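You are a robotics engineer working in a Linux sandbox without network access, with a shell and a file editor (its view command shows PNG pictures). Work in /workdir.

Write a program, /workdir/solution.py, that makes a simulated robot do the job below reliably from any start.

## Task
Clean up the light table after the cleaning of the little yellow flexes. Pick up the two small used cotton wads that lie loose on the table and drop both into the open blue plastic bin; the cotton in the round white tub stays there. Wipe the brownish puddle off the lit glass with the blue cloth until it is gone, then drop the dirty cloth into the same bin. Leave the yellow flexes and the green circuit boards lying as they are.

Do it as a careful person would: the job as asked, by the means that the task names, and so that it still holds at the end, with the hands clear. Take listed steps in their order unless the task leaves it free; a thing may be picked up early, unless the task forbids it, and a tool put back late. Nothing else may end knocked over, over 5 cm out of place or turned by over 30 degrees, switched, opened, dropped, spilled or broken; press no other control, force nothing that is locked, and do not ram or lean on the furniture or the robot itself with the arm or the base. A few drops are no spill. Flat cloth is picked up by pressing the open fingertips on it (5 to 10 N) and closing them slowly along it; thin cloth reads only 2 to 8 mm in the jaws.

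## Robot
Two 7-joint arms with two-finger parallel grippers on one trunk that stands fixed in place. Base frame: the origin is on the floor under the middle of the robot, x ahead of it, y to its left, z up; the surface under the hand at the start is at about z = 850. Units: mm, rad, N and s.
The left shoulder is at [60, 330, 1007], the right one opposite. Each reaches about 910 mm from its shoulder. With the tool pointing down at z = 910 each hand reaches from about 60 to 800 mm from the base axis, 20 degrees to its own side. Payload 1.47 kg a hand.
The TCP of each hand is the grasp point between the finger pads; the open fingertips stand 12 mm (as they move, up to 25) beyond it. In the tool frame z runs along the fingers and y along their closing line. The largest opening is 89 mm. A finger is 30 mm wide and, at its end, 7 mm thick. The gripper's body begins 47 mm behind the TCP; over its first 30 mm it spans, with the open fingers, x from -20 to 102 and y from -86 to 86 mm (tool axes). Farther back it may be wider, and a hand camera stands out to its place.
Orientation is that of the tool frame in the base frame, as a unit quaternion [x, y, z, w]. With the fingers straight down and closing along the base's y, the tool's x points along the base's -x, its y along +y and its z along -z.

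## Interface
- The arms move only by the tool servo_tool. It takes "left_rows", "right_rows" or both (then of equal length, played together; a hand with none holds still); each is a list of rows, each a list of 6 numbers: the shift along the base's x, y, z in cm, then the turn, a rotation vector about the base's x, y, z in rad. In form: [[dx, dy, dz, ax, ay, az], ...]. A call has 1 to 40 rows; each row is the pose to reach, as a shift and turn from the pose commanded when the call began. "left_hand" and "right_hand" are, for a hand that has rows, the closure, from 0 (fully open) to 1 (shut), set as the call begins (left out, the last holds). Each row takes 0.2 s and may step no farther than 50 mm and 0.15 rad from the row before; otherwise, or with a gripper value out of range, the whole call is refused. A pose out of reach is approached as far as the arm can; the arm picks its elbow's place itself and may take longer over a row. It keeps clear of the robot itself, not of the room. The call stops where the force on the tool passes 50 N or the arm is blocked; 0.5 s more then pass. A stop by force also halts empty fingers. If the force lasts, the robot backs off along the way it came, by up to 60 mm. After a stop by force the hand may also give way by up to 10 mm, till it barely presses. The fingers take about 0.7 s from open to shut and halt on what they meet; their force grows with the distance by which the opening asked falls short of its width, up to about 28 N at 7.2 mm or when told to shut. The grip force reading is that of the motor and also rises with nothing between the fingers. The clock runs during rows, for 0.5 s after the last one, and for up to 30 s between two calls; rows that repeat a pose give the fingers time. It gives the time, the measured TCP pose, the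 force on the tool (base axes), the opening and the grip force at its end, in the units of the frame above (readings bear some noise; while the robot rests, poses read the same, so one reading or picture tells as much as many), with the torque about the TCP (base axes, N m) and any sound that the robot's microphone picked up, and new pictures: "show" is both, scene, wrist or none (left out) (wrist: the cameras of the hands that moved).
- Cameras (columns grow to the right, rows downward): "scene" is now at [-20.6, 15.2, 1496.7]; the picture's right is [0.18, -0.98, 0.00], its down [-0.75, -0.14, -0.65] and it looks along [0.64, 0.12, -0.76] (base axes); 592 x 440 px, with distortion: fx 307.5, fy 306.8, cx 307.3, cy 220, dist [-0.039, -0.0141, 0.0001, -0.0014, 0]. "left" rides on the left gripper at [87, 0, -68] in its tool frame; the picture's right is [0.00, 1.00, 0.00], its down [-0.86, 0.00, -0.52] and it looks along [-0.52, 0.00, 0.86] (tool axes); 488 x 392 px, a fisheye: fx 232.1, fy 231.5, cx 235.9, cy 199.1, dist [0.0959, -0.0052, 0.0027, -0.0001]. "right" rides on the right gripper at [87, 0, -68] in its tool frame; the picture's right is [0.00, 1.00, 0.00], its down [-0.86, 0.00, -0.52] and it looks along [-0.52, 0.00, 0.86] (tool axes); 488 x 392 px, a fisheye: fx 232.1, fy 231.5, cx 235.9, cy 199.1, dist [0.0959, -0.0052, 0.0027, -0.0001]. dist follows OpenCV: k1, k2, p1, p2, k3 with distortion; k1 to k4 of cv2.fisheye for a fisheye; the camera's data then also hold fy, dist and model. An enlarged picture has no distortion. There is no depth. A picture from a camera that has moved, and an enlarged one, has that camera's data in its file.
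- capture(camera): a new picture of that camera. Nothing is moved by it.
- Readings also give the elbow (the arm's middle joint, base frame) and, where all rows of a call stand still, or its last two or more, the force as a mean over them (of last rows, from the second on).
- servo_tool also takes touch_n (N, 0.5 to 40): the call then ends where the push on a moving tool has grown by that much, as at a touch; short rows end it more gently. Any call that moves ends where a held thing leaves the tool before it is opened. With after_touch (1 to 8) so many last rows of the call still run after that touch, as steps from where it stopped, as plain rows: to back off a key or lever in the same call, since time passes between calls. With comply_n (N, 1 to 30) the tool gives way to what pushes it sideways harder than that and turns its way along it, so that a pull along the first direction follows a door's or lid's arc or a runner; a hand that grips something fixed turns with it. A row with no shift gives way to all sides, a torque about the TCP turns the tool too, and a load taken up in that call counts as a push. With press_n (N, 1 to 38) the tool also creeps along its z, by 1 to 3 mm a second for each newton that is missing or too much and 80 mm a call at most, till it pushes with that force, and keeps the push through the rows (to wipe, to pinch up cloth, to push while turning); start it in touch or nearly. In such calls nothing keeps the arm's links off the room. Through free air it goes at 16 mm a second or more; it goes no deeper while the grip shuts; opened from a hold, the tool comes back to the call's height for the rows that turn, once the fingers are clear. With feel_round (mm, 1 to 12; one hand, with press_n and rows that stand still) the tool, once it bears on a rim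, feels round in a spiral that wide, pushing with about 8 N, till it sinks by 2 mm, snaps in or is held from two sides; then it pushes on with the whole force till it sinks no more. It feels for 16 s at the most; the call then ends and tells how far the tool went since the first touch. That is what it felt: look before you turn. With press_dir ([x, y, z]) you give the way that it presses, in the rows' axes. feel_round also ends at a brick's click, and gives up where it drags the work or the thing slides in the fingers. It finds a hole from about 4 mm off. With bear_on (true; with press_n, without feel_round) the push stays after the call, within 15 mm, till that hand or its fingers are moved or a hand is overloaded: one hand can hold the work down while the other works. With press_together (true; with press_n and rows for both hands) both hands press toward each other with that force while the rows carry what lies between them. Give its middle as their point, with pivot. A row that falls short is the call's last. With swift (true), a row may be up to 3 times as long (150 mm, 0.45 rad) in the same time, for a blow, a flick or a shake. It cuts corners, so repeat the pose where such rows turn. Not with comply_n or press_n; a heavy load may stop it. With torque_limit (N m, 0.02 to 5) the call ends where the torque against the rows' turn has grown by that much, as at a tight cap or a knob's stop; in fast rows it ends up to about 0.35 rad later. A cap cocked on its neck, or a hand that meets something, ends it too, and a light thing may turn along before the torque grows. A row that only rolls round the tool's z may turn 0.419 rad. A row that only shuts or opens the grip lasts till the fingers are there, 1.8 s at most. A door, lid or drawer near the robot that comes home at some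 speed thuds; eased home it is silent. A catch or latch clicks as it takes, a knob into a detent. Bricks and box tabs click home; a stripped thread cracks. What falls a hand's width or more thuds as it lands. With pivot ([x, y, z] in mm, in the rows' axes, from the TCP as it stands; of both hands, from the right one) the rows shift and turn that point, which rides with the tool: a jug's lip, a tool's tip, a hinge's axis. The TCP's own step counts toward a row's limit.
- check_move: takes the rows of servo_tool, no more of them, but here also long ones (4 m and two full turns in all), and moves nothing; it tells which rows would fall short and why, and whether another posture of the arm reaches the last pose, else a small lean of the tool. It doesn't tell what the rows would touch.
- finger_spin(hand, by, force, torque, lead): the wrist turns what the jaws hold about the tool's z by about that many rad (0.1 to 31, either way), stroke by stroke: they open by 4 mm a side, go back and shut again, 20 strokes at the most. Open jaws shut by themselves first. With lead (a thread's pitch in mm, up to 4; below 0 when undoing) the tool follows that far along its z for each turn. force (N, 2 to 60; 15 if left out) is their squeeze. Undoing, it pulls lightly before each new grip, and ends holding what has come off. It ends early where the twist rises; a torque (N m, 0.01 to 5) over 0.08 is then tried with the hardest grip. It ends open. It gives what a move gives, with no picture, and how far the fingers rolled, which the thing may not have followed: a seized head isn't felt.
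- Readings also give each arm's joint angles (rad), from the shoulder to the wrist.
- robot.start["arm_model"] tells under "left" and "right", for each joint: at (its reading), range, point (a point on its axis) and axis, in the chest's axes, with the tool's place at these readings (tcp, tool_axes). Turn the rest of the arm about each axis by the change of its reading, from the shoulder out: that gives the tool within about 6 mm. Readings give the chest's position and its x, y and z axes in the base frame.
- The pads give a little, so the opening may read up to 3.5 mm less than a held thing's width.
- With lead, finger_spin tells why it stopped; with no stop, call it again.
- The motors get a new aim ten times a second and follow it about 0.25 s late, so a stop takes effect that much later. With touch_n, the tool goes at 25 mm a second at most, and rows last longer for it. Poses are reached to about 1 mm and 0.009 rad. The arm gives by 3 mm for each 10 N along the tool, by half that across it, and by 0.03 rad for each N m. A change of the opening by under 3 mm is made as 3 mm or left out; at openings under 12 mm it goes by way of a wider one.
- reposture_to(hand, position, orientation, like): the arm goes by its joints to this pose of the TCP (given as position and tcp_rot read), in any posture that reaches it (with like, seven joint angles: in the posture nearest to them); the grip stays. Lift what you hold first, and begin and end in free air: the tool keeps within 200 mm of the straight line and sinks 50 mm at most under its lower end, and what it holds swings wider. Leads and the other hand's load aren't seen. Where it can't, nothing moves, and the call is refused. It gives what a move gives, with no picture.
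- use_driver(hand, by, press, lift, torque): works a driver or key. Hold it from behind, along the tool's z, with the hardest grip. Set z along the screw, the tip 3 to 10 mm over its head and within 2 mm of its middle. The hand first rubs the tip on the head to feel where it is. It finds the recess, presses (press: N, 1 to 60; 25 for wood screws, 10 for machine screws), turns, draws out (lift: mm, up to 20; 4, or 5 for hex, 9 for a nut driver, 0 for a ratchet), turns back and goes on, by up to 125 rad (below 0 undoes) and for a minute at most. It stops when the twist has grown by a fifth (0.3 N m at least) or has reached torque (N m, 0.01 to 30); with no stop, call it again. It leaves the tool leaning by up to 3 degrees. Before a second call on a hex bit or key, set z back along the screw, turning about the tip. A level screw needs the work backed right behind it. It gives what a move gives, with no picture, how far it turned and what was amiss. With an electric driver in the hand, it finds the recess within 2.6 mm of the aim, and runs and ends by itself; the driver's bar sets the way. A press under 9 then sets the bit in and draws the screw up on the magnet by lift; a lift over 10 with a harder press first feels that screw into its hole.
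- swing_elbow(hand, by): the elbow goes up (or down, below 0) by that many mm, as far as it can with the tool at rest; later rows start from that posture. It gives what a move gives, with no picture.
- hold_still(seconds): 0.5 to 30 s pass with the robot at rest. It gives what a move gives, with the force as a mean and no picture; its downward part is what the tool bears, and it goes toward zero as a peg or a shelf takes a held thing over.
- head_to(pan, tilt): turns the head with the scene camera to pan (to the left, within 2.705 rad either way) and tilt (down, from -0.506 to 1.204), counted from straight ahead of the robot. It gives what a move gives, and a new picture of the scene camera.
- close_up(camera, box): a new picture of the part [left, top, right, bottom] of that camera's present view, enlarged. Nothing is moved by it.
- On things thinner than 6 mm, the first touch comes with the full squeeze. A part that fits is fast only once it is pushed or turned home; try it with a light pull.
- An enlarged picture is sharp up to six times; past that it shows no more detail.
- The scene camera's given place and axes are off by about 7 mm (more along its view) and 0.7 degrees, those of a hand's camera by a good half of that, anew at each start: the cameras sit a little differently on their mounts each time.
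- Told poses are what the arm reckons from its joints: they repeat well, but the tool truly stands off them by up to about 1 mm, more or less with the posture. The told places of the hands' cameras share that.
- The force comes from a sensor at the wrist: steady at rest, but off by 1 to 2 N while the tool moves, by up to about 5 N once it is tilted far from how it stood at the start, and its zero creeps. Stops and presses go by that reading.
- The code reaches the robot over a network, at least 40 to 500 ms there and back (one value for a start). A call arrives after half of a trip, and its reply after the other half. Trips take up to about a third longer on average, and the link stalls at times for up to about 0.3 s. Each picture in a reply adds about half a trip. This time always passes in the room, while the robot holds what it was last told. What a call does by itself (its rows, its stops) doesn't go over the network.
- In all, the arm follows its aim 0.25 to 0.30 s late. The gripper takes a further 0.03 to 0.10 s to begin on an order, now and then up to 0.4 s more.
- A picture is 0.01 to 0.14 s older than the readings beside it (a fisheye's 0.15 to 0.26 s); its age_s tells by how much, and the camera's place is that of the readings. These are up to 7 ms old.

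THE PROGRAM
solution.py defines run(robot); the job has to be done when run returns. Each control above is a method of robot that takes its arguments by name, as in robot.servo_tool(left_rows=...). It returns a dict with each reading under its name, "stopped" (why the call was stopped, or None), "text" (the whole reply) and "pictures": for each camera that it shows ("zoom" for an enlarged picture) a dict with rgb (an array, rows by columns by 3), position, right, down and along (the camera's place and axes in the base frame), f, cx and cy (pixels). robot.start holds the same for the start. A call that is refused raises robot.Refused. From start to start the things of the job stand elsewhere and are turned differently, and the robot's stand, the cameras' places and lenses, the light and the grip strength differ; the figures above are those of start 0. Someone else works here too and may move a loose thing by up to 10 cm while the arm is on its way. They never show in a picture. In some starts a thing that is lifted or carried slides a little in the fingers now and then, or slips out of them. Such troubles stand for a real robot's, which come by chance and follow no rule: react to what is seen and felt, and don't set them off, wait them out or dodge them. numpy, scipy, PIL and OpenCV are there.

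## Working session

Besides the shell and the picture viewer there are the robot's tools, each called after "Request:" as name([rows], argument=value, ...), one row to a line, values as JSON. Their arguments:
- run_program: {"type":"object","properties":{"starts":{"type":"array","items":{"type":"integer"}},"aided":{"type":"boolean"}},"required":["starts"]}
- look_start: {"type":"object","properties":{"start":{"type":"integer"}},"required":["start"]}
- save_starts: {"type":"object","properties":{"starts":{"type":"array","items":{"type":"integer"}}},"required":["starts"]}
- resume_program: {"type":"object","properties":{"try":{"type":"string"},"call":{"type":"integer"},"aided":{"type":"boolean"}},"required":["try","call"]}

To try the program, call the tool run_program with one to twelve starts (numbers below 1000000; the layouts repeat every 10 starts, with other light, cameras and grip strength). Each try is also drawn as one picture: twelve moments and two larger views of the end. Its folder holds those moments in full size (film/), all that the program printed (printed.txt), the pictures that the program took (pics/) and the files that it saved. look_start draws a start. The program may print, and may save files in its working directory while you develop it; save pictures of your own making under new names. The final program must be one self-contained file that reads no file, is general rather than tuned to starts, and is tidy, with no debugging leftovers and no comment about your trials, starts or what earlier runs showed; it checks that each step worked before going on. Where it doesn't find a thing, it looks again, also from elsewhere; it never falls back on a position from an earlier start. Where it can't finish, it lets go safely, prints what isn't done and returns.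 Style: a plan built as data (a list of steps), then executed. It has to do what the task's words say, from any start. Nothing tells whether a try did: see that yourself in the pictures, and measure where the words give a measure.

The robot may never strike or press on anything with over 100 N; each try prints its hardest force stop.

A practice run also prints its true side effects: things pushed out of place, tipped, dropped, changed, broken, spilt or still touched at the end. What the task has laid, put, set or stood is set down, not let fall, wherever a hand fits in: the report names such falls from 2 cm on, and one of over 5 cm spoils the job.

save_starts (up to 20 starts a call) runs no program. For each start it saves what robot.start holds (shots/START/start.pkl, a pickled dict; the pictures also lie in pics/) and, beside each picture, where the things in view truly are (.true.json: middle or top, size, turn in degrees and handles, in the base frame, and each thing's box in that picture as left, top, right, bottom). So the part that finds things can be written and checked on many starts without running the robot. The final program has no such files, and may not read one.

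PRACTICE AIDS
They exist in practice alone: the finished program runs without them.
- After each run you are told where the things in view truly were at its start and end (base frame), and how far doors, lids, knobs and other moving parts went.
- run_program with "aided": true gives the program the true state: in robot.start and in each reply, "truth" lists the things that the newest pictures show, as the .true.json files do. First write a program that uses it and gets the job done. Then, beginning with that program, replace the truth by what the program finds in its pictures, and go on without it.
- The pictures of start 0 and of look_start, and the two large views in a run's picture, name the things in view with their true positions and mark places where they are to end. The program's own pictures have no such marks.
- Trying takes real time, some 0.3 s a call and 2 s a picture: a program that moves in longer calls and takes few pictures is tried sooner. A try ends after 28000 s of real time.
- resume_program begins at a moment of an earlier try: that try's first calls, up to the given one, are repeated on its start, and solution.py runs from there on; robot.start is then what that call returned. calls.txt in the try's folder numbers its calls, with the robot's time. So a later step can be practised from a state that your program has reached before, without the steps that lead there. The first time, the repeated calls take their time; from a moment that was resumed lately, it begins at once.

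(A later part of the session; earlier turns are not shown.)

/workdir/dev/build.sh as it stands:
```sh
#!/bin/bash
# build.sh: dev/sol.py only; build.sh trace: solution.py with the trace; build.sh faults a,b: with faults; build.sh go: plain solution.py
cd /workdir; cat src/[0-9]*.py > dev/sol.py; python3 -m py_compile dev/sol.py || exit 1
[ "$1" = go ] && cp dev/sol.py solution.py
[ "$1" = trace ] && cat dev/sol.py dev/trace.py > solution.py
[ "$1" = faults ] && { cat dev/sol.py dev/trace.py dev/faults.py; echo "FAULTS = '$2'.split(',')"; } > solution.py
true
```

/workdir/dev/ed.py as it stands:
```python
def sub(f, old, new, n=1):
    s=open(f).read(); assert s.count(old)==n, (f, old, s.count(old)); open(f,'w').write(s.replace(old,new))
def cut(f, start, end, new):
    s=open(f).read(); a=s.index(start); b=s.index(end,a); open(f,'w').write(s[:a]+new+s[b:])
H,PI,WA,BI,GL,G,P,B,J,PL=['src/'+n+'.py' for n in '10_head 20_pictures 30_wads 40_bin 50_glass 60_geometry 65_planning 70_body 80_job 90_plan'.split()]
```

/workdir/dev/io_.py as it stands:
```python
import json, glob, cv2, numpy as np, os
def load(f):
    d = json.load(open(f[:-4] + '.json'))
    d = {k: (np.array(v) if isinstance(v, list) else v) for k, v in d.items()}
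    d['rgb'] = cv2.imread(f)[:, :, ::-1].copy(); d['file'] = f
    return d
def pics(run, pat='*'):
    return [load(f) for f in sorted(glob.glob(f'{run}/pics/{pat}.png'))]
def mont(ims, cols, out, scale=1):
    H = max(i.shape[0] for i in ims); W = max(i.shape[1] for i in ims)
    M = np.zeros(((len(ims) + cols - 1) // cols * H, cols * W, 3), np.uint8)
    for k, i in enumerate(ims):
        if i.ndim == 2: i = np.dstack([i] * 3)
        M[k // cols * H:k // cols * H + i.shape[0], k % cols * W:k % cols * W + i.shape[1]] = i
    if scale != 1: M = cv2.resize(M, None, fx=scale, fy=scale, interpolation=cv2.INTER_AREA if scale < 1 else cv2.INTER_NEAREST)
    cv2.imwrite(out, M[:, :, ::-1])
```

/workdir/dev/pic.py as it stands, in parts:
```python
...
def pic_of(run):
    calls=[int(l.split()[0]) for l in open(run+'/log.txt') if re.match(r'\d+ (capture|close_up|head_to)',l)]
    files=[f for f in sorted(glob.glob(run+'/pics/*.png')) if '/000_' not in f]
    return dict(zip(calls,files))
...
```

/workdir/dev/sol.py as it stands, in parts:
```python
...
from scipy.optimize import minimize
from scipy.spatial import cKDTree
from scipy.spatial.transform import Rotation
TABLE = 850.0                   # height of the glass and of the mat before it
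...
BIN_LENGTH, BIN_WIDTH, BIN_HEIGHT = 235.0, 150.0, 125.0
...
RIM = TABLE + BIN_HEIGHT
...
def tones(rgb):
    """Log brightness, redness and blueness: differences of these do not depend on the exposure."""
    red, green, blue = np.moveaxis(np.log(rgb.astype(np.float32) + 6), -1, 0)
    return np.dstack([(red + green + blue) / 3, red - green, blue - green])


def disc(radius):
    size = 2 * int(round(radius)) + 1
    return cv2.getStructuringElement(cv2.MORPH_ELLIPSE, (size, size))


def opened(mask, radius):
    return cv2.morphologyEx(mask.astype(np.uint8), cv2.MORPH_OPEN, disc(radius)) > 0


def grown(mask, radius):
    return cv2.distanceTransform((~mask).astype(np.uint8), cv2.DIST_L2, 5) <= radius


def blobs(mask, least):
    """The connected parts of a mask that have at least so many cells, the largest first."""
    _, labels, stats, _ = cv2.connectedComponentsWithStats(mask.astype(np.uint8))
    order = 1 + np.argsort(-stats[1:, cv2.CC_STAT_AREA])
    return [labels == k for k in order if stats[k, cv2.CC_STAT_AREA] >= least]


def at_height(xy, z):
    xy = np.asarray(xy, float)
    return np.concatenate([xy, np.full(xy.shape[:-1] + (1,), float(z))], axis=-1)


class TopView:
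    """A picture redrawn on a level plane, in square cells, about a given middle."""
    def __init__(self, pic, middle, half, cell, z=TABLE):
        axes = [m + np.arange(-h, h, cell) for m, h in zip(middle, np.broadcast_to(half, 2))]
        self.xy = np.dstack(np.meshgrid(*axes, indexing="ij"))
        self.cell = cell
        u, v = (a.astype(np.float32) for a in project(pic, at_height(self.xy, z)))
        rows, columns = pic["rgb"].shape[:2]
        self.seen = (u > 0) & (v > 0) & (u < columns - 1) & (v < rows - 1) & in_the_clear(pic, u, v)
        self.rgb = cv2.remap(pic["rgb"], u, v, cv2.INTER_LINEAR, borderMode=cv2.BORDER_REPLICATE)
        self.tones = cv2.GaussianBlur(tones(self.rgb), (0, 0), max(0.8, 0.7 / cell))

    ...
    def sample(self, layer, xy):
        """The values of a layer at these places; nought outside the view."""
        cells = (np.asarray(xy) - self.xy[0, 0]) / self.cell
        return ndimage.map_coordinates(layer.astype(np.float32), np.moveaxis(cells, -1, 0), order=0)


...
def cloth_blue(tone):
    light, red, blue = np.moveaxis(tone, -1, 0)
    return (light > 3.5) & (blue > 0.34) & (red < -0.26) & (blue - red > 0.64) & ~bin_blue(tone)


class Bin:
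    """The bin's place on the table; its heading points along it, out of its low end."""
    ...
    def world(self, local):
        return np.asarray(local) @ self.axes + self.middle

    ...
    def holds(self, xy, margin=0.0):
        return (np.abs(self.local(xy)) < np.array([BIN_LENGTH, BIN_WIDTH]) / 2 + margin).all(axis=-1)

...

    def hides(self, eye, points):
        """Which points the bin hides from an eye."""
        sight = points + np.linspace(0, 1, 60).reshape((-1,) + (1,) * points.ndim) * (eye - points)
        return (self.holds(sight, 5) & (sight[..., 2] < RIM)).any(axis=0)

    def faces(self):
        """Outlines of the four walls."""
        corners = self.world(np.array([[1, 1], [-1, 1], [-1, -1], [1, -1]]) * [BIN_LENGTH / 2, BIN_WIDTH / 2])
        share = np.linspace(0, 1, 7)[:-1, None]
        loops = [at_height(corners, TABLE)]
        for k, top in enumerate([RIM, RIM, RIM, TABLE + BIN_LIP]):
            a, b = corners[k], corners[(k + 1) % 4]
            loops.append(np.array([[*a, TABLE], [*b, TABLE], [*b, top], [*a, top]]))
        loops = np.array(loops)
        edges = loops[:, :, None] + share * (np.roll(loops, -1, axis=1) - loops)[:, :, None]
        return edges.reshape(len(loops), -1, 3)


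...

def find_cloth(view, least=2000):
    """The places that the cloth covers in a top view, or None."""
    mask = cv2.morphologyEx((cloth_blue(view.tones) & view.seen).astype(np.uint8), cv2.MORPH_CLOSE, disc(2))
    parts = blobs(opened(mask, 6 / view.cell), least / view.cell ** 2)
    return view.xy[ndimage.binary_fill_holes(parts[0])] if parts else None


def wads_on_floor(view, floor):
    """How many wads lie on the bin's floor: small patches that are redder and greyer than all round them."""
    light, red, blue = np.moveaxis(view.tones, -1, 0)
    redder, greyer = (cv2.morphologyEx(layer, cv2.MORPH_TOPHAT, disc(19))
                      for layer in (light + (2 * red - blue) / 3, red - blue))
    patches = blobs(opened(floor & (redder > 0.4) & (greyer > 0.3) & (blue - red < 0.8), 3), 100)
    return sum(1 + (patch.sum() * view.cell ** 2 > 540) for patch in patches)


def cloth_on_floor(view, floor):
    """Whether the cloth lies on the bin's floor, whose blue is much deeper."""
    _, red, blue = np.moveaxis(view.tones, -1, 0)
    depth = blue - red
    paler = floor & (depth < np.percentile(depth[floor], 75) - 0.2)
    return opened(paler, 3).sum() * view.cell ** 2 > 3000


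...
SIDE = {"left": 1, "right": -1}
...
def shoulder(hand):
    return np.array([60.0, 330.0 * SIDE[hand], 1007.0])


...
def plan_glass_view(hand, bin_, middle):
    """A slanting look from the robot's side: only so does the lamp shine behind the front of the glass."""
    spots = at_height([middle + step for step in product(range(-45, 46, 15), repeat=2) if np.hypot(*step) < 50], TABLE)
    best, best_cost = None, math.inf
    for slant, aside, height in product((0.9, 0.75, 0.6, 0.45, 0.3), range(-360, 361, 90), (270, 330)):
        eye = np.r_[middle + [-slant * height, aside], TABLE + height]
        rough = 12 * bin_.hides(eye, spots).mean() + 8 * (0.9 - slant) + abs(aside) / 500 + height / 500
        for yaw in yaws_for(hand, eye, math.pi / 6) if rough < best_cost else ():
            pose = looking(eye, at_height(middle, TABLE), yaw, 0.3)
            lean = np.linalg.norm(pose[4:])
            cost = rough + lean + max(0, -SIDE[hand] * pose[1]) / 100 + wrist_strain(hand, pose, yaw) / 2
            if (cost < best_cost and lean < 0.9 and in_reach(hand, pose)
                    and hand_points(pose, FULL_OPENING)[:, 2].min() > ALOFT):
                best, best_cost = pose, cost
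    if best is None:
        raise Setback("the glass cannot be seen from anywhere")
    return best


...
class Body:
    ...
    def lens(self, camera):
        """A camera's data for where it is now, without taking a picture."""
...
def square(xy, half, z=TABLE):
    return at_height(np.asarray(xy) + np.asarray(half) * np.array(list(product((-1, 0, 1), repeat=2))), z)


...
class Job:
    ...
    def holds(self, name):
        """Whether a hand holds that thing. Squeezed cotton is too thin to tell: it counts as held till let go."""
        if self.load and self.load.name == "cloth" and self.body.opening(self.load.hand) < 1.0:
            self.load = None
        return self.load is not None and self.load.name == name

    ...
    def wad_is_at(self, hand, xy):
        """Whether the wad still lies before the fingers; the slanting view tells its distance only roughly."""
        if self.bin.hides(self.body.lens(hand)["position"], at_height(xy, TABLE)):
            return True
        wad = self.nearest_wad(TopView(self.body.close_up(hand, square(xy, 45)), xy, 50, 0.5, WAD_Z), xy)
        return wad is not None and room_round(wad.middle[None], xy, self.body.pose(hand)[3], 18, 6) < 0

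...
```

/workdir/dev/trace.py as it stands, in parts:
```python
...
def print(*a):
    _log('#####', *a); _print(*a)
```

View /workdir/view/a.png

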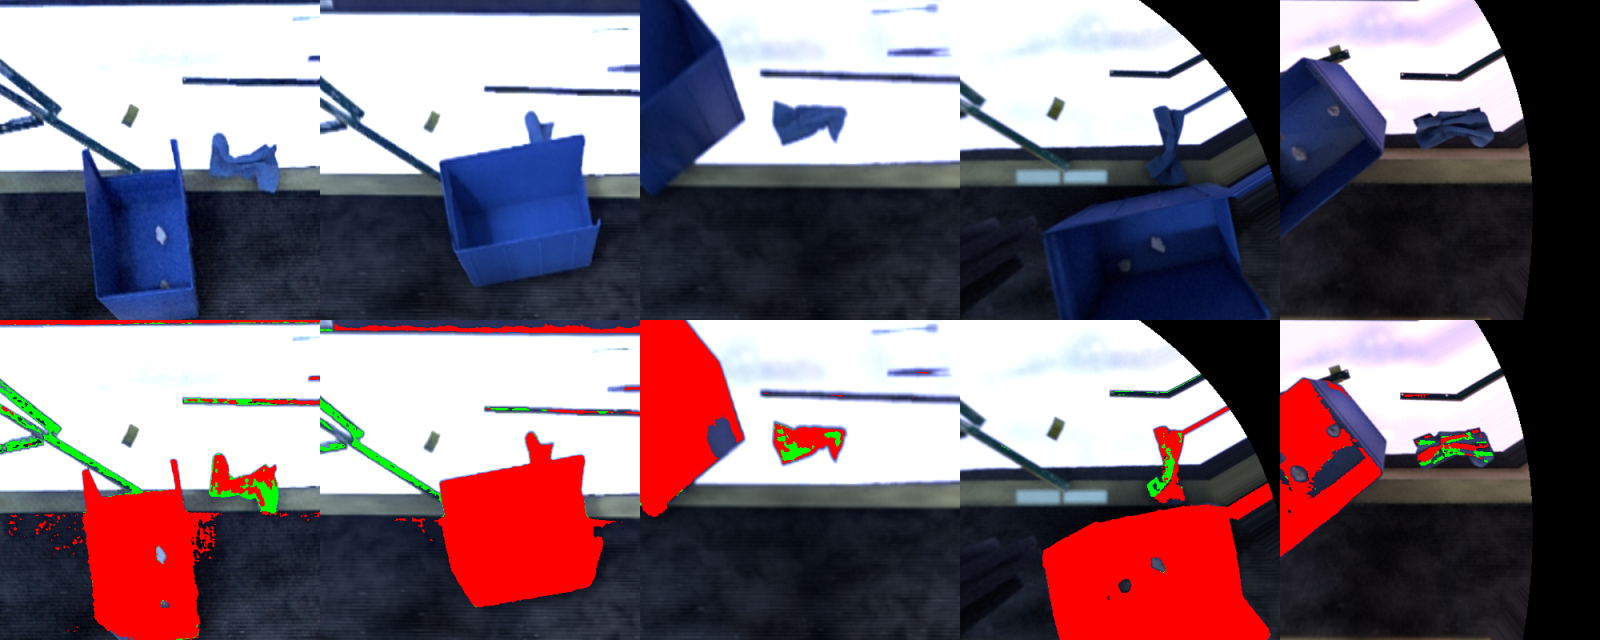

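```bash
cd /workdir && cat dev/pic.py | head -30; cat > dev/t22.py <<'E'
# all whole pictures of aided runs with the bin as then known and the cloth's true place
import sys,re,glob,math,json,pickle; sys.path.insert(0,'dev')
import numpy as np
from pic import pic_of
out=[]
for run in sorted(glob.glob('runs/0[12][0-9]_*')):
    try: L=open(run+'/log.txt').read().split('\n')
    except Exception: continue
    if not any('TRUTH' in l for l in L): continue
    m=pic_of(run); bin_=None; headbin=None; cloth=None; pend=None; last=None; w={'left':0,'right':0}; n=0
    for l in L+['9999 x']:
        g=re.match(r'(\d+) (\S+)',l)
        if g:
            if pend is not None and bin_ is not None and cloth is not None:
                out.append(dict(run=run,call=pend[0],file=m[pend[0]],bin=bin_,cloth=cloth,kind=pend[1],held=pend[2]))
            pend=None
            s=re.search(r'servo (left|right).* w=([\d.]+)',l)
            if s: w[s[1]]=float(s[2])
            if g[2] in('head_to','capture') and int(g[1]) in m: pend=(int(g[1]),g[2],any(1<x<12 for x in w.values()))
        g=re.search(r'fi[nt]d?_bin Bin\(\[ *([-\d.]+) +([-\d.]+) *\], (-?\d+)',l)
        if g: bin_=(float(g[1]),float(g[2]),math.radians(int(g[3])-90))
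        g=re.search(r'TRUTH microfibre cloth (\[.*\])',l)
        if g: cloth=json.loads(g[1])
pickle.dump(out,open('view/clothpics.pkl','wb')); print(len(out), sum(o['kind']=='head_to' for o in out))
E
python3 dev/t22.py
```

```text
# pic.py run call...: file names of the pictures taken at those calls of the log
import sys,re,glob
def pic_of(run):
    calls=[int(l.split()[0]) for l in open(run+'/log.txt') if re.match(r'\d+ (capture|close_up|head_to)',l)]
    files=[f for f in sorted(glob.glob(run+'/pics/*.png')) if '/000_' not in f]
    return dict(zip(calls,files))
if __name__=='__main__':
    m=pic_of(sys.argv[1]); print(' '.join(m[int(c)] for c in sys.argv[2:]))
1891 354
```

```bash
cd /workdir && cp -r src dev/src_v4 && cat > dev/e30.py <<'E'
import sys; sys.path.insert(0,'dev')
from ed import *
sub(H,"from scipy.spatial import cKDTree","from scipy.spatial import ConvexHull, cKDTree")
sub(PI,"        self.cell = cell\n","        self.cell, self.eye = cell, pic[\"position\"]\n")
cut(BI,"    def hides(self, eye, points):","    def faces(self):",'''    def corners(self, margin=0.0):
        half = np.array([BIN_LENGTH, BIN_WIDTH]) / 2 + margin
        return self.world(np.array([[1, 1], [-1, 1], [-1, -1], [1, -1]]) * half)

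    def hides(self, eye, xy, margin=5.0):
        """Which places on the table the bin hides from an eye."""
        foot = self.corners(margin)
        rim = eye[:2] + (foot - eye[:2]) * (eye[2] - TABLE) / max(eye[2] - RIM, 5)
        sides = ConvexHull(np.vstack([foot, rim])).equations
        return (xy @ sides[:, :2].T + sides[:, 2] < 0).all(axis=-1)

''')
sub(BI,"        corners = self.world(np.array([[1, 1], [-1, 1], [-1, -1], [1, -1]]) * [BIN_LENGTH / 2, BIN_WIDTH / 2])\n","        corners = self.corners()\n")
sub(P,"    spots = at_height([middle + step for step in product(range(-45, 46, 15), repeat=2) if np.hypot(*step) < 50], TABLE)","    spots = np.array([middle + step for step in product(range(-45, 46, 15), repeat=2) if np.hypot(*step) < 50])")
sub(J,"""self.bin.hides(self.body.lens(hand)["position"], at_height(xy, TABLE))""","""self.bin.hides(self.body.lens(hand)["position"], xy)""")
cut(BI,"def find_cloth(view","def wads_on_floor",'''def cloth_shows(view, bin_):
    """Where the cloth's blue shows outside the bin. In the glare of the glass it may look as deep as the bin's."""
    light, red, blue = np.moveaxis(view.tones, -1, 0)
    bluish = (light > 3.1) & (blue > 0.4) & (red < -0.2) & (blue - red > 0.68) & ~bin_.hides(view.eye, view.xy, 12)
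    return view.seen & ((cloth_blue(view.tones) & ~bin_.hides(view.eye, view.xy, -8)) | bluish)


def find_cloths(view, bin_, least=1200):
    """The places covered by each thing in a top view that may be the cloth, the likeliest first."""
    mask = cv2.morphologyEx(cloth_shows(view, bin_).astype(np.uint8), cv2.MORPH_CLOSE, disc(2))
    parts = blobs(opened(mask, 6 / view.cell), least / view.cell ** 2)
    return [view.xy[ndimage.binary_fill_holes(part)] for part in parts]


''')
E
cat dev/ed.py; python3 dev/e30.py && dev/build.sh && cat > dev/t23.py <<'E'
import sys,pickle; sys.path.insert(0,'dev')
from io_ import *
from sol import *
D=pickle.load(open('view/clothpics.pkl','rb'))
kind=sys.argv[1]; step=int(sys.argv[2])
rows=[]; 
for d in [d for d in D if d['kind']==kind and not d['held']][::step]:
    p=load(d['file']); b=Bin(*d['bin']); c=np.array(d['cloth'])
    if kind=='head_to': v=TopView(p,(520,130),(380,640),2.0,TABLE+2)
    else:
        if p['position'][2]<1080: continue
        v=TopView(p,p['position'][:2]+p['along'][:2]*60,230,1.5,TABLE+2)
    near=np.minimum(*[np.linalg.norm(v.xy-shoulder(h)[:2],axis=-1) for h in SIDE])<770
    v.seen&=near&(v.xy[...,0]>160)
    found=find_cloths(v,b)
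    vis=c[2]<875 and not b.holds(c[:2]) and not b.hides(v.eye,c[:2],15) and v.sample(v.seen,square(c[:2],40)[:,:2]).min()>0
    hit=False
    for k,pts in enumerate(found):
        ok=np.linalg.norm(pts-c[:2],axis=1).min()<60 and c[2]<885 and not b.holds(c[:2]); hit|=ok
        t=np.array([np.median(v.sample(v.tones[...,i],pts)) for i in range(3)])
        m=np.zeros(v.seen.shape,np.uint8); ij=np.rint((pts-v.xy[0,0])/v.cell).astype(int); m[ij[:,0],ij[:,1]]=1
        th=cv2.distanceTransform(m,cv2.DIST_L2,5).max()*v.cell
        rows.append((ok,d['file'],k,pts.mean(0).round(),len(pts)*v.cell**2,max(cv2.minAreaRect(pts.astype(np.float32))[1]),th,t,vis))
    if vis and not hit: print('MISS',d['file'],c)
pickle.dump(rows,open('view/rows_%s.pkl'%kind,'wb'))
for ok in (True,False):
    R=[r for r in rows if r[0]==ok and (r[8] or not ok)]; print(ok,len(R))
    if R:
        A=np.array([[r[4],r[5],r[6],*r[7],r[7][2]-r[7][1]] for r in R]); np.set_printoptions(suppress=True); print('area len thick light red blue depth\n',np.percentile(A,[0,2,10,50,90,98,100],axis=0).round(2))
E
(python3 dev/t23.py head_to 1 > view/o1.txt &  python3 dev/t23.py capture 1 > view/o2.txt; wait); tail -40 view/o1.txt view/o2.txt
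```

```text
def sub(f, old, new, n=1):
    s=open(f).read(); assert s.count(old)==n, (f, old, s.count(old)); open(f,'w').write(s.replace(old,new))
def cut(f, start, end, new):
    s=open(f).read(); a=s.index(start); b=s.index(end,a); open(f,'w').write(s[:a]+new+s[b:])
H,PI,WA,BI,GL,G,P,B,J,PL=['src/'+n+'.py' for n in '10_head 20_pictures 30_wads 40_bin 50_glass 60_geometry 65_planning 70_body 80_job 90_plan'.split()]tail: option used in invalid context -- 4
```

```bash
cd /workdir && tail -n 40 view/o1.txt; tail -n 40 view/o2.txt
```

```text
True 255
area len thick light red blue depth
 [[ 6100.     131.58    26.36     4.01    -0.48     0.48     0.82]
 [ 6252.     131.92    26.36     4.03    -0.48     0.48     0.82]
 [ 7924.     144.      29.16     4.22    -0.46     0.5      0.91]
 [24856.     166.      80.       4.39    -0.43     0.52     0.95]
 [25896.8    170.      82.       4.53    -0.4      0.58     1.  ]
 [26889.12   172.      83.15     4.59    -0.33     0.59     1.03]
 [27244.     196.      84.       4.61    -0.31     0.6      1.04]]
False 493
area len thick light red blue depth
 [[ 1200.      44.       6.39     3.14    -0.86     0.37     0.7 ]
 [ 1231.36    51.98     7.19     3.18    -0.83     0.39     0.71]
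 [ 1372.8     68.96     8.39     3.21    -0.71     0.41     0.73]
 [ 2176.     116.06    10.39     3.63    -0.48     0.45     0.92]
 [ 5004.8    247.01    22.79     3.86    -0.24     0.56     1.15]
 [ 6201.76   309.82    30.       3.95    -0.23     0.57     1.26]
 [12100.     427.54    34.       4.      -0.22     0.61     1.31]]
True 148
area len thick light red blue depth
 [[ 4119.75   109.77    19.18     3.49    -0.52     0.44     0.71]
 [ 4471.65   124.25    19.5      3.54    -0.51     0.49     0.8 ]
 [ 5870.25   136.54    23.29     3.6     -0.49     0.51     0.88]
 [ 8793.     156.      31.48     3.92    -0.45     0.56     1.01]
 [23897.92   160.5     78.89     4.48    -0.38     0.59     1.07]
 [24626.66   163.5     79.55     4.57    -0.29     0.6      1.1 ]
 [25125.75   197.35    81.       4.66    -0.27     0.6      1.11]]
False 116
area len thick light red blue depth
 [[1206.     51.      7.5     3.18   -0.96    0.42    0.69]
 [1210.95   61.83    7.59    3.21   -0.85    0.42    0.7 ]
 [1258.88   74.97    9.      3.26   -0.73    0.43    0.71]
 [1892.25  109.5    10.5     3.47   -0.28    0.49    0.77]
 [3532.5   154.5    21.      3.84   -0.24    0.58    1.28]
 [4260.15  173.14   23.8     4.     -0.23    0.93    1.63]
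 [4668.75  183.09   24.      4.43   -0.22    0.97    1.73]]
```

```bash
cd /workdir && cat > dev/t24.py <<'E'
import pickle,numpy as np
for kind in('head_to','capture'):
    R=pickle.load(open('view/rows_%s.pkl'%kind,'rb')); seen=set()
    for r in R:
        if not r[0] and r[6]>=13 and r[4]>2000:
            key=(r[1].split('/')[1],tuple((r[3]//60).tolist()))
            if key in seen: continue
            seen.add(key); print(r[1][5:],r[2],r[3],int(r[4]),int(r[5]),round(r[6]),r[7].round(2))
E
python3 dev/t24.py | head -70
```

```text
012_start3/pics/003_scene.png 2 [447. 456.] 2512 77 14 [ 3.17 -0.3   0.45]
012_start7/pics/003_scene.png 2 [650. 729.] 3184 110 20 [ 3.42 -0.25  0.55]
018_start22/pics/014_scene.png 2 [634. 753.] 2508 94 22 [ 3.45 -0.26  0.54]
018_start23/pics/006_scene.png 1 [435. 331.] 7520 178 26 [ 3.25 -0.27  0.46]
018_start23/pics/006_scene.png 3 [438. 447.] 3448 86 25 [ 3.23 -0.28  0.48]
018_start23/pics/006_scene.png 5 [641. 756.] 2128 90 22 [ 3.54 -0.24  0.59]
018_start23/pics/073_scene.png 2 [433. 410.] 4480 114 19 [ 3.23 -0.27  0.47]
018_start23/pics/073_scene.png 3 [443. 569.] 3996 158 16 [ 3.22 -0.28  0.45]
018_start26/pics/006_scene.png 1 [456. 309.] 2680 102 17 [ 3.19 -0.27  0.46]
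018_start30/pics/011_scene.png 1 [437. 353.] 5120 140 20 [ 3.22 -0.25  0.48]
023_start22/pics/011_scene.png 2 [637. 753.] 2436 92 32 [ 3.46 -0.26  0.56]
023_start23/pics/009_scene.png 1 [442. 309.] 5764 204 22 [ 3.29 -0.27  0.47]
023_start23/pics/009_scene.png 3 [641. 756.] 2292 92 28 [ 3.58 -0.25  0.55]
023_start23/pics/015_scene.png 3 [444. 592.] 2564 116 13 [ 3.24 -0.28  0.46]
023_start23/pics/090_scene.png 2 [444. 622.] 2856 108 15 [ 3.23 -0.28  0.45]
025_start43/pics/009_scene.png 1 [816. 330.] 5008 244 14 [ 3.82 -0.24  0.57]
025_start43/pics/009_scene.png 3 [437. 285.] 3204 116 18 [ 3.21 -0.27  0.47]
025_start43/pics/016_scene.png 4 [613. 751.] 2448 84 30 [ 3.56 -0.23  0.55]
025_start45/pics/167_scene.png 0 [467. 315.] 2948 95 19 [ 3.89 -0.41  0.53]
026_start43/pics/009_scene.png 1 [815. 329.] 5096 246 14 [ 3.81 -0.25  0.56]
026_start43/pics/009_scene.png 3 [436. 282.] 3240 116 19 [ 3.19 -0.26  0.48]
026_start43/pics/009_scene.png 4 [611. 750.] 2064 80 22 [ 3.48 -0.23  0.56]
027_start56/pics/007_scene.png 1 [434. 253.] 6376 158 23 [ 3.2  -0.28  0.45]
027_start56/pics/007_scene.png 2 [640. 755.] 2428 94 29 [ 3.58 -0.25  0.53]
018_start25/pics/051_left.png 0 [483. 295.] 2913 137 15 [ 3.26 -0.75  0.97]
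018_start25/pics/092_left.png 0 [478. 303.] 2380 128 14 [ 3.18 -0.73  0.96]
025_start40/pics/113_left.png 0 [ 288. -141.] 2497 85 21 [ 4.43 -0.44  0.5 ]
025_start45/pics/169_left.png 0 [477. 310.] 4457 137 21 [ 4.01 -0.33  0.49]
025_start45/pics/194_left.png 0 [483. 307.] 4668 141 20 [ 3.94 -0.35  0.49]
026_start43/pics/267_left.png 0 [499. -37.] 3512 112 19 [ 3.78 -0.5   0.58]
```

```bash
cd /workdir && cat > dev/e31.py <<'E'
import sys; sys.path.insert(0,'dev')
from ed import *
sub(BI,"(light > 3.1) & (blue > 0.4)","(light > 3.3) & (blue > 0.4)")
sub(BI,"least=1200","least=2200")
sub(BI,"opened(mask, 6 / view.cell), least","opened(mask, 8 / view.cell), least")
E
python3 dev/e31.py && dev/build.sh && (python3 dev/t23.py head_to 1 > view/o1.txt &  python3 dev/t23.py capture 1 > view/o2.txt; wait); cat view/o1.txt view/o2.txt; python3 dev/t24.py | head -70; python3 dev/t20.py
```

```text
True 255
area len thick light red blue depth
 [[ 6092.     131.75    26.36     4.01    -0.48     0.48     0.82]
 [ 6212.96   132.02    26.36     4.03    -0.48     0.48     0.82]
 [ 7660.     143.82    29.16     4.22    -0.46     0.5      0.91]
 [24552.     164.      80.       4.39    -0.43     0.52     0.96]
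 [25593.6    168.      81.99     4.53    -0.4      0.58     1.01]
 [25954.4    168.31    82.       4.59    -0.33     0.59     1.03]
 [26152.     170.      82.79     4.61    -0.31     0.6      1.04]]
False 57
area len thick light red blue depth
 [[2204.     70.     12.      3.43   -0.46    0.52    0.76]
 [2209.44   78.24   12.      3.46   -0.45    0.52    0.76]
 [2286.4    90.     12.      3.55   -0.26    0.52    0.77]
 [2800.    118.     14.      3.84   -0.24    0.56    0.8 ]
 [4812.    230.     30.      3.86   -0.23    0.57    0.82]
 [4922.08  231.77   30.      3.91   -0.23    0.58    1.01]
 [4932.    232.06   34.      3.91   -0.22    0.58    1.01]]
MISS runs/027_start55/pics/197_left.png [582. 103. 859.]
MISS runs/027_start55/pics/290_left.png [582. 103. 859.]
MISS runs/027_start55/pics/349_left.png [582. 103. 859.]
True 145
area len thick light red blue depth
 [[ 2729.25    75.37    14.68     3.58    -0.52     0.44     0.71]
 [ 2846.07    76.41    15.28     3.61    -0.51     0.49     0.79]
 [ 4148.1    118.76    21.47     3.65    -0.48     0.5      0.89]
 [ 8658.     154.5     31.5      3.92    -0.45     0.56     1.01]
 [23752.35   159.      78.35     4.48    -0.39     0.58     1.06]
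 [24418.53   162.      79.5      4.58    -0.29     0.59     1.09]
 [25022.25   163.95    81.       4.66    -0.27     0.6      1.12]]
False 21
area len thick light red blue depth
 [[2351.25   63.     10.5     3.48   -0.53    0.44    0.72]
 [2355.75   63.63   10.5     3.49   -0.53    0.44    0.72]
 [2394.     64.58   10.5     3.5    -0.53    0.45    0.73]
 [2565.     67.6    21.      3.79   -0.49    0.57    1.06]
 [3577.5   136.5    23.68    4.02   -0.28    0.59    1.12]
 [3958.65  144.17   23.87    4.27   -0.28    0.59    1.12]
 [4169.25  147.13   24.      4.43   -0.28    0.59    1.12]]
012_start7/pics/003_scene.png 1 [647. 724.] 2204 92 16 [ 3.43 -0.26  0.56]
018_start22/pics/014_scene.png 1 [635. 753.] 2464 92 22 [ 3.45 -0.26  0.54]
023_start23/pics/009_scene.png 1 [640. 756.] 2272 90 28 [ 3.58 -0.25  0.55]
025_start43/pics/009_scene.png 1 [816. 340.] 4544 215 14 [ 3.82 -0.24  0.56]
025_start43/pics/016_scene.png 2 [611. 752.] 2220 70 30 [ 3.54 -0.23  0.55]
025_start45/pics/167_scene.png 0 [469. 315.] 2744 92 18 [ 3.91 -0.42  0.53]
026_start43/pics/009_scene.png 1 [815. 331.] 4872 230 14 [ 3.81 -0.24  0.56]
026_start43/pics/094_scene.png 2 [623. 753.] 2716 90 34 [ 3.53 -0.22  0.54]
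026_start43/pics/197_scene.png 1 [815. 386.] 2448 114 14 [ 3.85 -0.24  0.56]
027_start56/pics/007_scene.png 1 [637. 754.] 2208 80 29 [ 3.58 -0.24  0.53]
025_start40/pics/113_left.png 0 [ 288. -141.] 2409 62 21 [ 4.43 -0.44  0.5 ]
025_start45/pics/169_left.png 0 [468. 316.] 3411 96 20 [ 4.02 -0.34  0.49]
025_start45/pics/194_left.png 0 [482. 306.] 4169 139 19 [ 3.95 -0.36  0.5 ]
026_start43/pics/267_left.png 0 [509. -27.] 2434 67 19 [ 3.73 -0.53  0.59]
69 25
```

View /workdir/view/a.png

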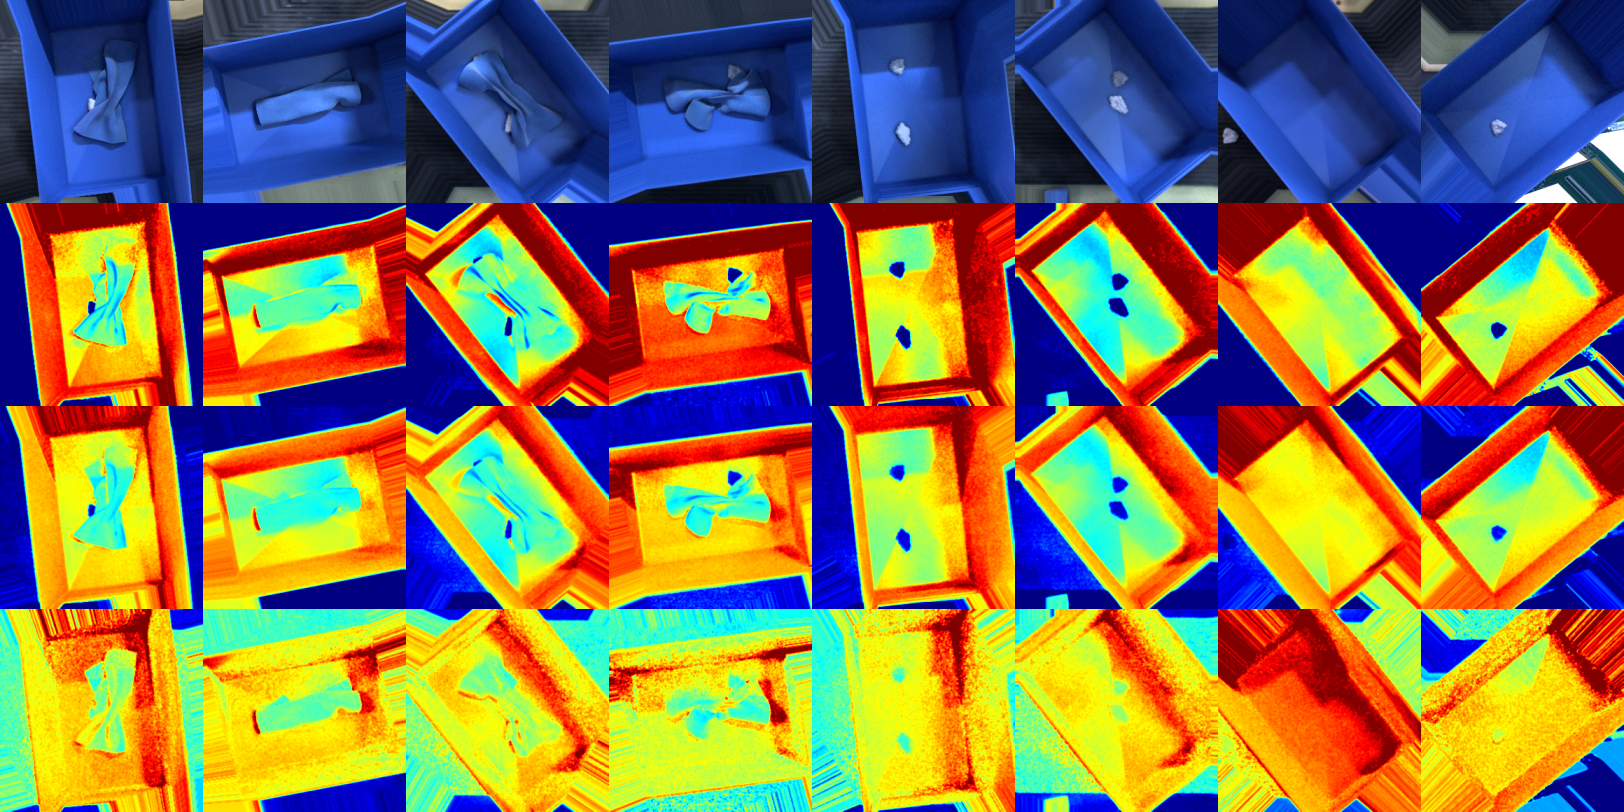

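```bash
cd /workdir && cat > dev/t25.py <<'E'
import sys,pickle; sys.path.insert(0,'dev')
from io_ import *
from sol import *
D=pickle.load(open('view/floors.pkl','rb'))
res=[];ims=[]
for run,call,v,fl,has in D:
    light,red,blue=np.moveaxis(v.tones,-1,0)
    inner=~grown(~fl,16)
    greyer=cv2.morphologyEx(red-blue,cv2.MORPH_TOPHAT,disc(19))
    wad=grown(opened((greyer>0.25)&(blue-red<0.8),2),7)
    g=ndimage.gaussian_gradient_magnitude(light,1.0)
    row=[(inner&~wad&(g>t)).sum() for t in (0.015,0.02,0.03,0.04,0.06)]
    res.append((has,row,run,call))
    o=np.clip(v.rgb*1.6,0,255).astype(np.uint8); o[inner&~wad&(g>0.03)]=(255,255,0); ims.append((has,row[2],o))
for has in(True,False):
    A=np.array([r[1] for r in res if r[0]==has]); print(has,len(A)); print(np.percentile(A,[0,5,25,50,75,95,100],axis=0).round())
T=sorted([i for i in ims if i[0]],key=lambda i:i[1])[:8]; F=sorted([i for i in ims if not i[0]],key=lambda i:-i[1])[:8]
mont([i[2] for i in T+F],8,'view/a.png',0.7)
print(sorted([(r[1][2],r[2],r[3]) for r in res if not r[0]])[::-1][:8])
E
python3 dev/t25.py
```

```text
True 25
[[ 9496.  7637.  5228.  3493.  1751.]
 [ 9858.  7914.  5321.  3931.  2247.]
 [10336.  8547.  6251.  4540.  2728.]
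 [11769.  9595.  6693.  4930.  3117.]
 [12412. 10414.  7436.  5259.  3518.]
 [13491. 11143.  8171.  6385.  4296.]
 [15161. 13153.  9924.  7751.  5414.]]
False 44
[[3443. 2047.  452.  152.   27.]
 [3901. 2380. 1023.  470.   35.]
 [4541. 3295. 1566.  808.  133.]
 [5443. 3757. 2051. 1042.  262.]
 [6227. 4304. 2242. 1216.  450.]
 [7045. 5124. 2586. 1489.  831.]
 [7820. 5253. 2685. 1609.  853.]]
[(np.int64(2685), 'runs/023_start25', 39), (np.int64(2614), 'runs/018_start27', 37), (np.int64(2592), 'runs/025_start45', 37), (np.int64(2549), 'runs/017_start5', 31), (np.int64(2519), 'runs/027_start56', 41), (np.int64(2509), 'runs/024_start105', 37), (np.int64(2410), 'runs/018_start25', 31), (np.int64(2397), 'runs/018_start26', 33)]
```

View /workdir/view/a.png

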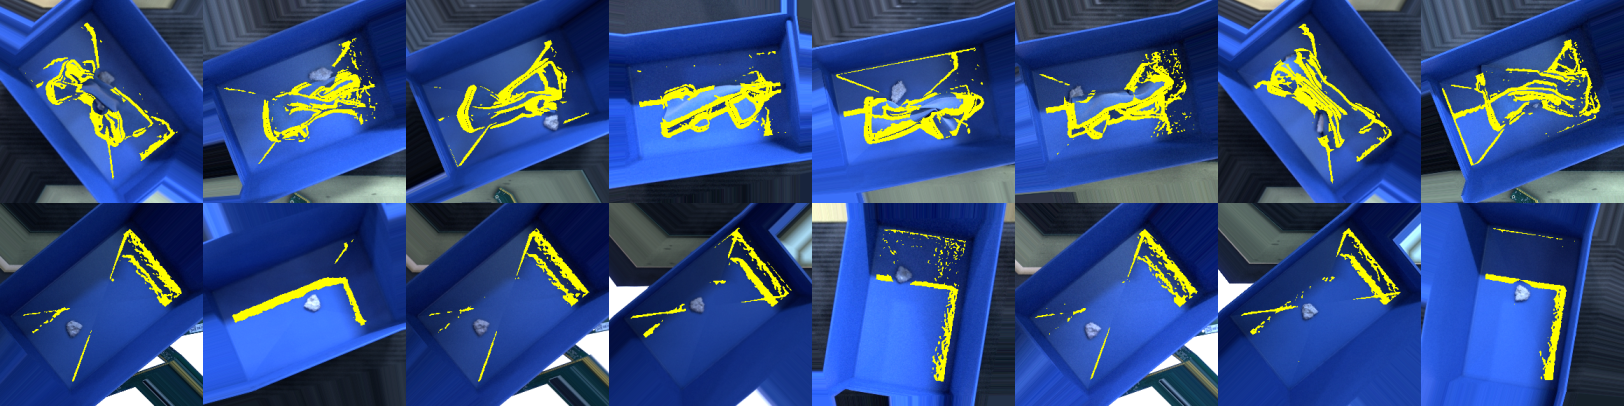

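```bash
cd /workdir && cat > dev/t25.py <<'E'
import sys,pickle; sys.path.insert(0,'dev')
from io_ import *
from sol import *
D=pickle.load(open('view/floors.pkl','rb'))
for name,fn,ts in (('grad',lambda l:ndimage.gaussian_gradient_magnitude(l,1.0),(0.045,0.05,0.055,0.06,0.07,0.08)),('log1.5',lambda l:np.abs(ndimage.gaussian_laplace(l,1.5)),(0.008,0.01,0.012,0.015,0.02,0.03)),('log2.5',lambda l:np.abs(ndimage.gaussian_laplace(l,2.5)),(0.005,0.006,0.008,0.01,0.012,0.015)),
   ('blackhat',lambda l:cv2.morphologyEx(l,cv2.MORPH_BLACKHAT,disc(8)),(0.08,0.1,0.13,0.16,0.2,0.3))):
    res=[]
    for run,call,v,fl,has in D:
        light,red,blue=np.moveaxis(v.tones,-1,0)
        inner=~grown(~fl,16)
        greyer=cv2.morphologyEx(red-blue,cv2.MORPH_TOPHAT,disc(19))
        wad=grown(opened((greyer>0.25)&(blue-red<0.8),2),7)
        g=fn(np.ascontiguousarray(light))
        res.append((has,[(inner&~wad&(g>t)).sum() for t in ts]))
    print(name,ts)
    print(np.percentile([r[1] for r in res if r[0]],[50,5,0],axis=0).round()); print(np.percentile([r[1] for r in res if not r[0]],[100,95,50],axis=0).round())
E
python3 dev/t25.py
```

```text
grad (0.045, 0.05, 0.055, 0.06, 0.07, 0.08)
[[4356. 3851. 3465. 3117. 2502. 2147.]
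 [3420. 2978. 2585. 2247. 1751. 1419.]
 [2922. 2468. 2084. 1751. 1220.  887.]]
[[1319. 1097.  944.  853.  699.  549.]
 [1251. 1061.  927.  831.  674.  520.]
 [ 736.  498.  362.  262.  114.   20.]]
log1.5 (0.008, 0.01, 0.012, 0.015, 0.02, 0.03)
[[7845. 6669. 5701. 4507. 3264. 1972.]
 [6638. 5376. 4495. 3581. 2528. 1337.]
 [5600. 4344. 3530. 2716. 1812.  950.]]
[[3.626e+03 2.428e+03 1.723e+03 1.148e+03 7.170e+02 2.900e+02]
 [3.457e+03 2.252e+03 1.582e+03 1.079e+03 4.920e+02 1.060e+02]
 [1.592e+03 1.000e+03 6.320e+02 3.110e+02 1.110e+02 3.000e+00]]
log2.5 (0.005, 0.006, 0.008, 0.01, 0.012, 0.015)
[[8206. 7123. 5502. 4422. 3560. 2576.]
 [6826. 5715. 4204. 3102. 2343. 1572.]
 [6063. 4924. 3498. 2549. 1867. 1131.]]
[[3067. 2501. 1760. 1280.  837.  506.]
 [2714. 2302. 1648. 1191.  718.  204.]
 [1696. 1112.  578.  208.   95.   12.]]
blackhat (0.08, 0.1, 0.13, 0.16, 0.2, 0.3)
[[4213. 3560. 2913. 2502. 2091. 1375.]
 [3044. 2516. 1962. 1557. 1188.  682.]
 [2522. 2045. 1568. 1249.  942.  421.]]
[[904. 474. 409. 317. 185.  28.]
 [648. 327. 134.  89.  59.   8.]
 [116.  43.  16.   6.   0.   0.]]
```

```bash
cd /workdir && cat > dev/e32.py <<'E'
import sys; sys.path.insert(0,'dev')
from ed import *
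s=open(BI).read(); a=s.index("def cloth_on_floor")
open(BI,'w').write(s[:a]+'''def cloth_on_floor(view, floor):
    """Whether the cloth lies in the bin: both are blue, but the cloth has dark folds and the floor is smooth."""
    folds = cv2.morphologyEx(view.tones[..., 0], cv2.MORPH_BLACKHAT, disc(8 / view.cell)) > 0.13
    return (folds & ~grown(~floor, 16 / view.cell)).sum() * view.cell ** 2 > 950
''')
cut(BI,"def cloth_shows","def wads_on_floor",'''def cloth_shows(view, bin_):
    """Where the cloth's blue shows outside the bin. In the glare of the glass it may look as deep as the bin's."""
    light, red, blue = np.moveaxis(view.tones, -1, 0)
    bluish = (light > 3.1) & (blue > 0.4) & (red < -0.2) & (blue - red > 0.68) & ~bin_.hides(view.eye, view.xy, 12)
    return view.seen & (bluish | (cloth_blue(view.tones) & ~bin_.hides(view.eye, view.xy, -8)))


def find_cloths(view, bin_, least=2200):
    """The places covered by each thing in a top view that may be the cloth, the largest first."""
    mask = cv2.morphologyEx(cloth_shows(view, bin_).astype(np.uint8), cv2.MORPH_CLOSE, disc(2))
    return [view.xy[ndimage.binary_fill_holes(part)]
            for part in blobs(opened(mask, 7 / view.cell), least / view.cell ** 2)
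            if np.median(view.tones[part, 0]) > 3.38]


''')
E
python3 dev/e32.py && dev/build.sh && cat > dev/t25.py <<'E'
import sys,pickle; sys.path.insert(0,'dev')
from io_ import *
from sol import *
D=pickle.load(open('view/floors.pkl','rb'))
res=[(has,(( cv2.morphologyEx(v.tones[..., 0], cv2.MORPH_BLACKHAT, disc(8)) > 0.13)&~grown(~fl,16)).sum(),cloth_on_floor(v,fl)) for run,call,v,fl,has in D]
print(sorted(int(r[1]) for r in res if r[0])); print(sorted(int(r[1]) for r in res if not r[0])); print(sum(r[0]!=r[2] for r in res))
E
python3 dev/t25.py;  (python3 dev/t23.py head_to 1 > view/o1.txt &  python3 dev/t23.py capture 1 > view/o2.txt; wait); cat view/o1.txt view/o2.txt; python3 dev/t24.py | head -70
```

```text
[2048, 2170, 2589, 2654, 2808, 2849, 2894, 3028, 3071, 3133, 3216, 3224, 3238, 3252, 3285, 3306, 3357, 3362, 3442, 3497, 3573, 3625, 3823, 4159, 4791]
[0, 0, 0, 8, 18, 26, 81, 94, 106, 107, 109, 115, 116, 124, 127, 129, 134, 144, 149, 149, 167, 194, 201, 215, 221, 221, 223, 236, 257, 268, 269, 278, 294, 309, 310, 311, 351, 382, 396, 417, 418, 517, 523, 541]
0
True 255
area len thick light red blue depth
 [[ 6092.     131.75    26.36     4.01    -0.48     0.48     0.82]
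 [ 6212.96   132.02    26.36     4.03    -0.48     0.48     0.82]
 [ 7812.8    143.93    29.16     4.22    -0.46     0.5      0.91]
 [24828.     165.66    80.       4.39    -0.43     0.52     0.95]
 [25893.6    169.65    82.       4.53    -0.4      0.58     1.01]
 [26832.96   171.96    83.15     4.59    -0.33     0.59     1.03]
 [26936.     178.      84.       4.61    -0.31     0.6      1.04]]
False 66
area len thick light red blue depth
 [[2208.     70.     12.      3.38   -0.45    0.52    0.76]
 [2228.4    78.6    12.      3.41   -0.45    0.52    0.76]
 [2296.     90.     12.      3.46   -0.26    0.52    0.77]
 [2848.    115.     14.19    3.83   -0.24    0.56    0.8 ]
 [4758.    230.     30.      3.86   -0.23    0.57    0.82]
 [4919.2   231.42   32.      3.87   -0.23    0.57    1.  ]
 [4932.    232.06   34.      3.9    -0.22    0.58    1.  ]]
True 148
area len thick light red blue depth
 [[ 3539.25   109.81    17.09     3.49    -0.52     0.44     0.71]
 [ 4143.1    124.13    19.5      3.54    -0.51     0.49     0.8 ]
 [ 5821.42   135.17    22.18     3.6     -0.49     0.5      0.88]
 [ 8768.25   155.37    31.48     3.92    -0.45     0.56     1.01]
 [23887.58   160.5     78.89     4.48    -0.38     0.59     1.07]
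 [24611.44   163.5     79.55     4.57    -0.29     0.6      1.1 ]
 [25114.5    195.74    81.       4.66    -0.27     0.6      1.12]]
False 22
area len thick light red blue depth
 [[2409.75   63.     10.5     3.41   -0.53    0.44    0.72]
 [2438.1    63.46   10.5     3.44   -0.52    0.44    0.72]
 [2488.28   64.63   10.5     3.48   -0.51    0.45    0.73]
 [2695.5    81.65   21.14    3.77   -0.46    0.57    1.03]
 [3696.3   139.28   23.92    4.     -0.28    0.59    1.1 ]
 [4179.87  144.92   23.99    4.26   -0.27    0.59    1.11]
 [4495.5   148.6    24.      4.43   -0.27    0.59    1.11]]
012_start7/pics/003_scene.png 1 [645. 728.] 2772 92 20 [ 3.42 -0.25  0.56]
018_start22/pics/014_scene.png 1 [635. 753.] 2472 92 22 [ 3.45 -0.26  0.54]
023_start22/pics/011_scene.png 1 [636. 753.] 2416 90 32 [ 3.46 -0.26  0.56]
023_start23/pics/009_scene.png 1 [640. 756.] 2272 90 28 [ 3.58 -0.25  0.55]
025_start43/pics/009_scene.png 1 [816. 340.] 4544 215 14 [ 3.82 -0.24  0.56]
025_start43/pics/016_scene.png 2 [611. 752.] 2220 70 30 [ 3.54 -0.23  0.55]
025_start45/pics/167_scene.png 0 [467. 315.] 2896 95 19 [ 3.9  -0.41  0.53]
026_start43/pics/009_scene.png 1 [815. 331.] 4872 230 14 [ 3.81 -0.24  0.56]
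026_start43/pics/094_scene.png 2 [623. 753.] 2724 90 34 [ 3.53 -0.22  0.54]
026_start43/pics/197_scene.png 1 [815. 386.] 2448 114 14 [ 3.85 -0.24  0.56]
027_start56/pics/007_scene.png 1 [637. 754.] 2208 80 29 [ 3.58 -0.24  0.53]
025_start40/pics/113_left.png 0 [ 288. -141.] 2409 62 21 [ 4.43 -0.44  0.5 ]
025_start45/pics/169_left.png 0 [468. 317.] 3699 97 21 [ 4.   -0.34  0.49]
025_start45/pics/194_left.png 0 [483. 307.] 4495 139 20 [ 3.94 -0.35  0.5 ]
026_start43/pics/267_left.png 0 [510. -26.] 2538 67 19 [ 3.73 -0.52  0.58]
```

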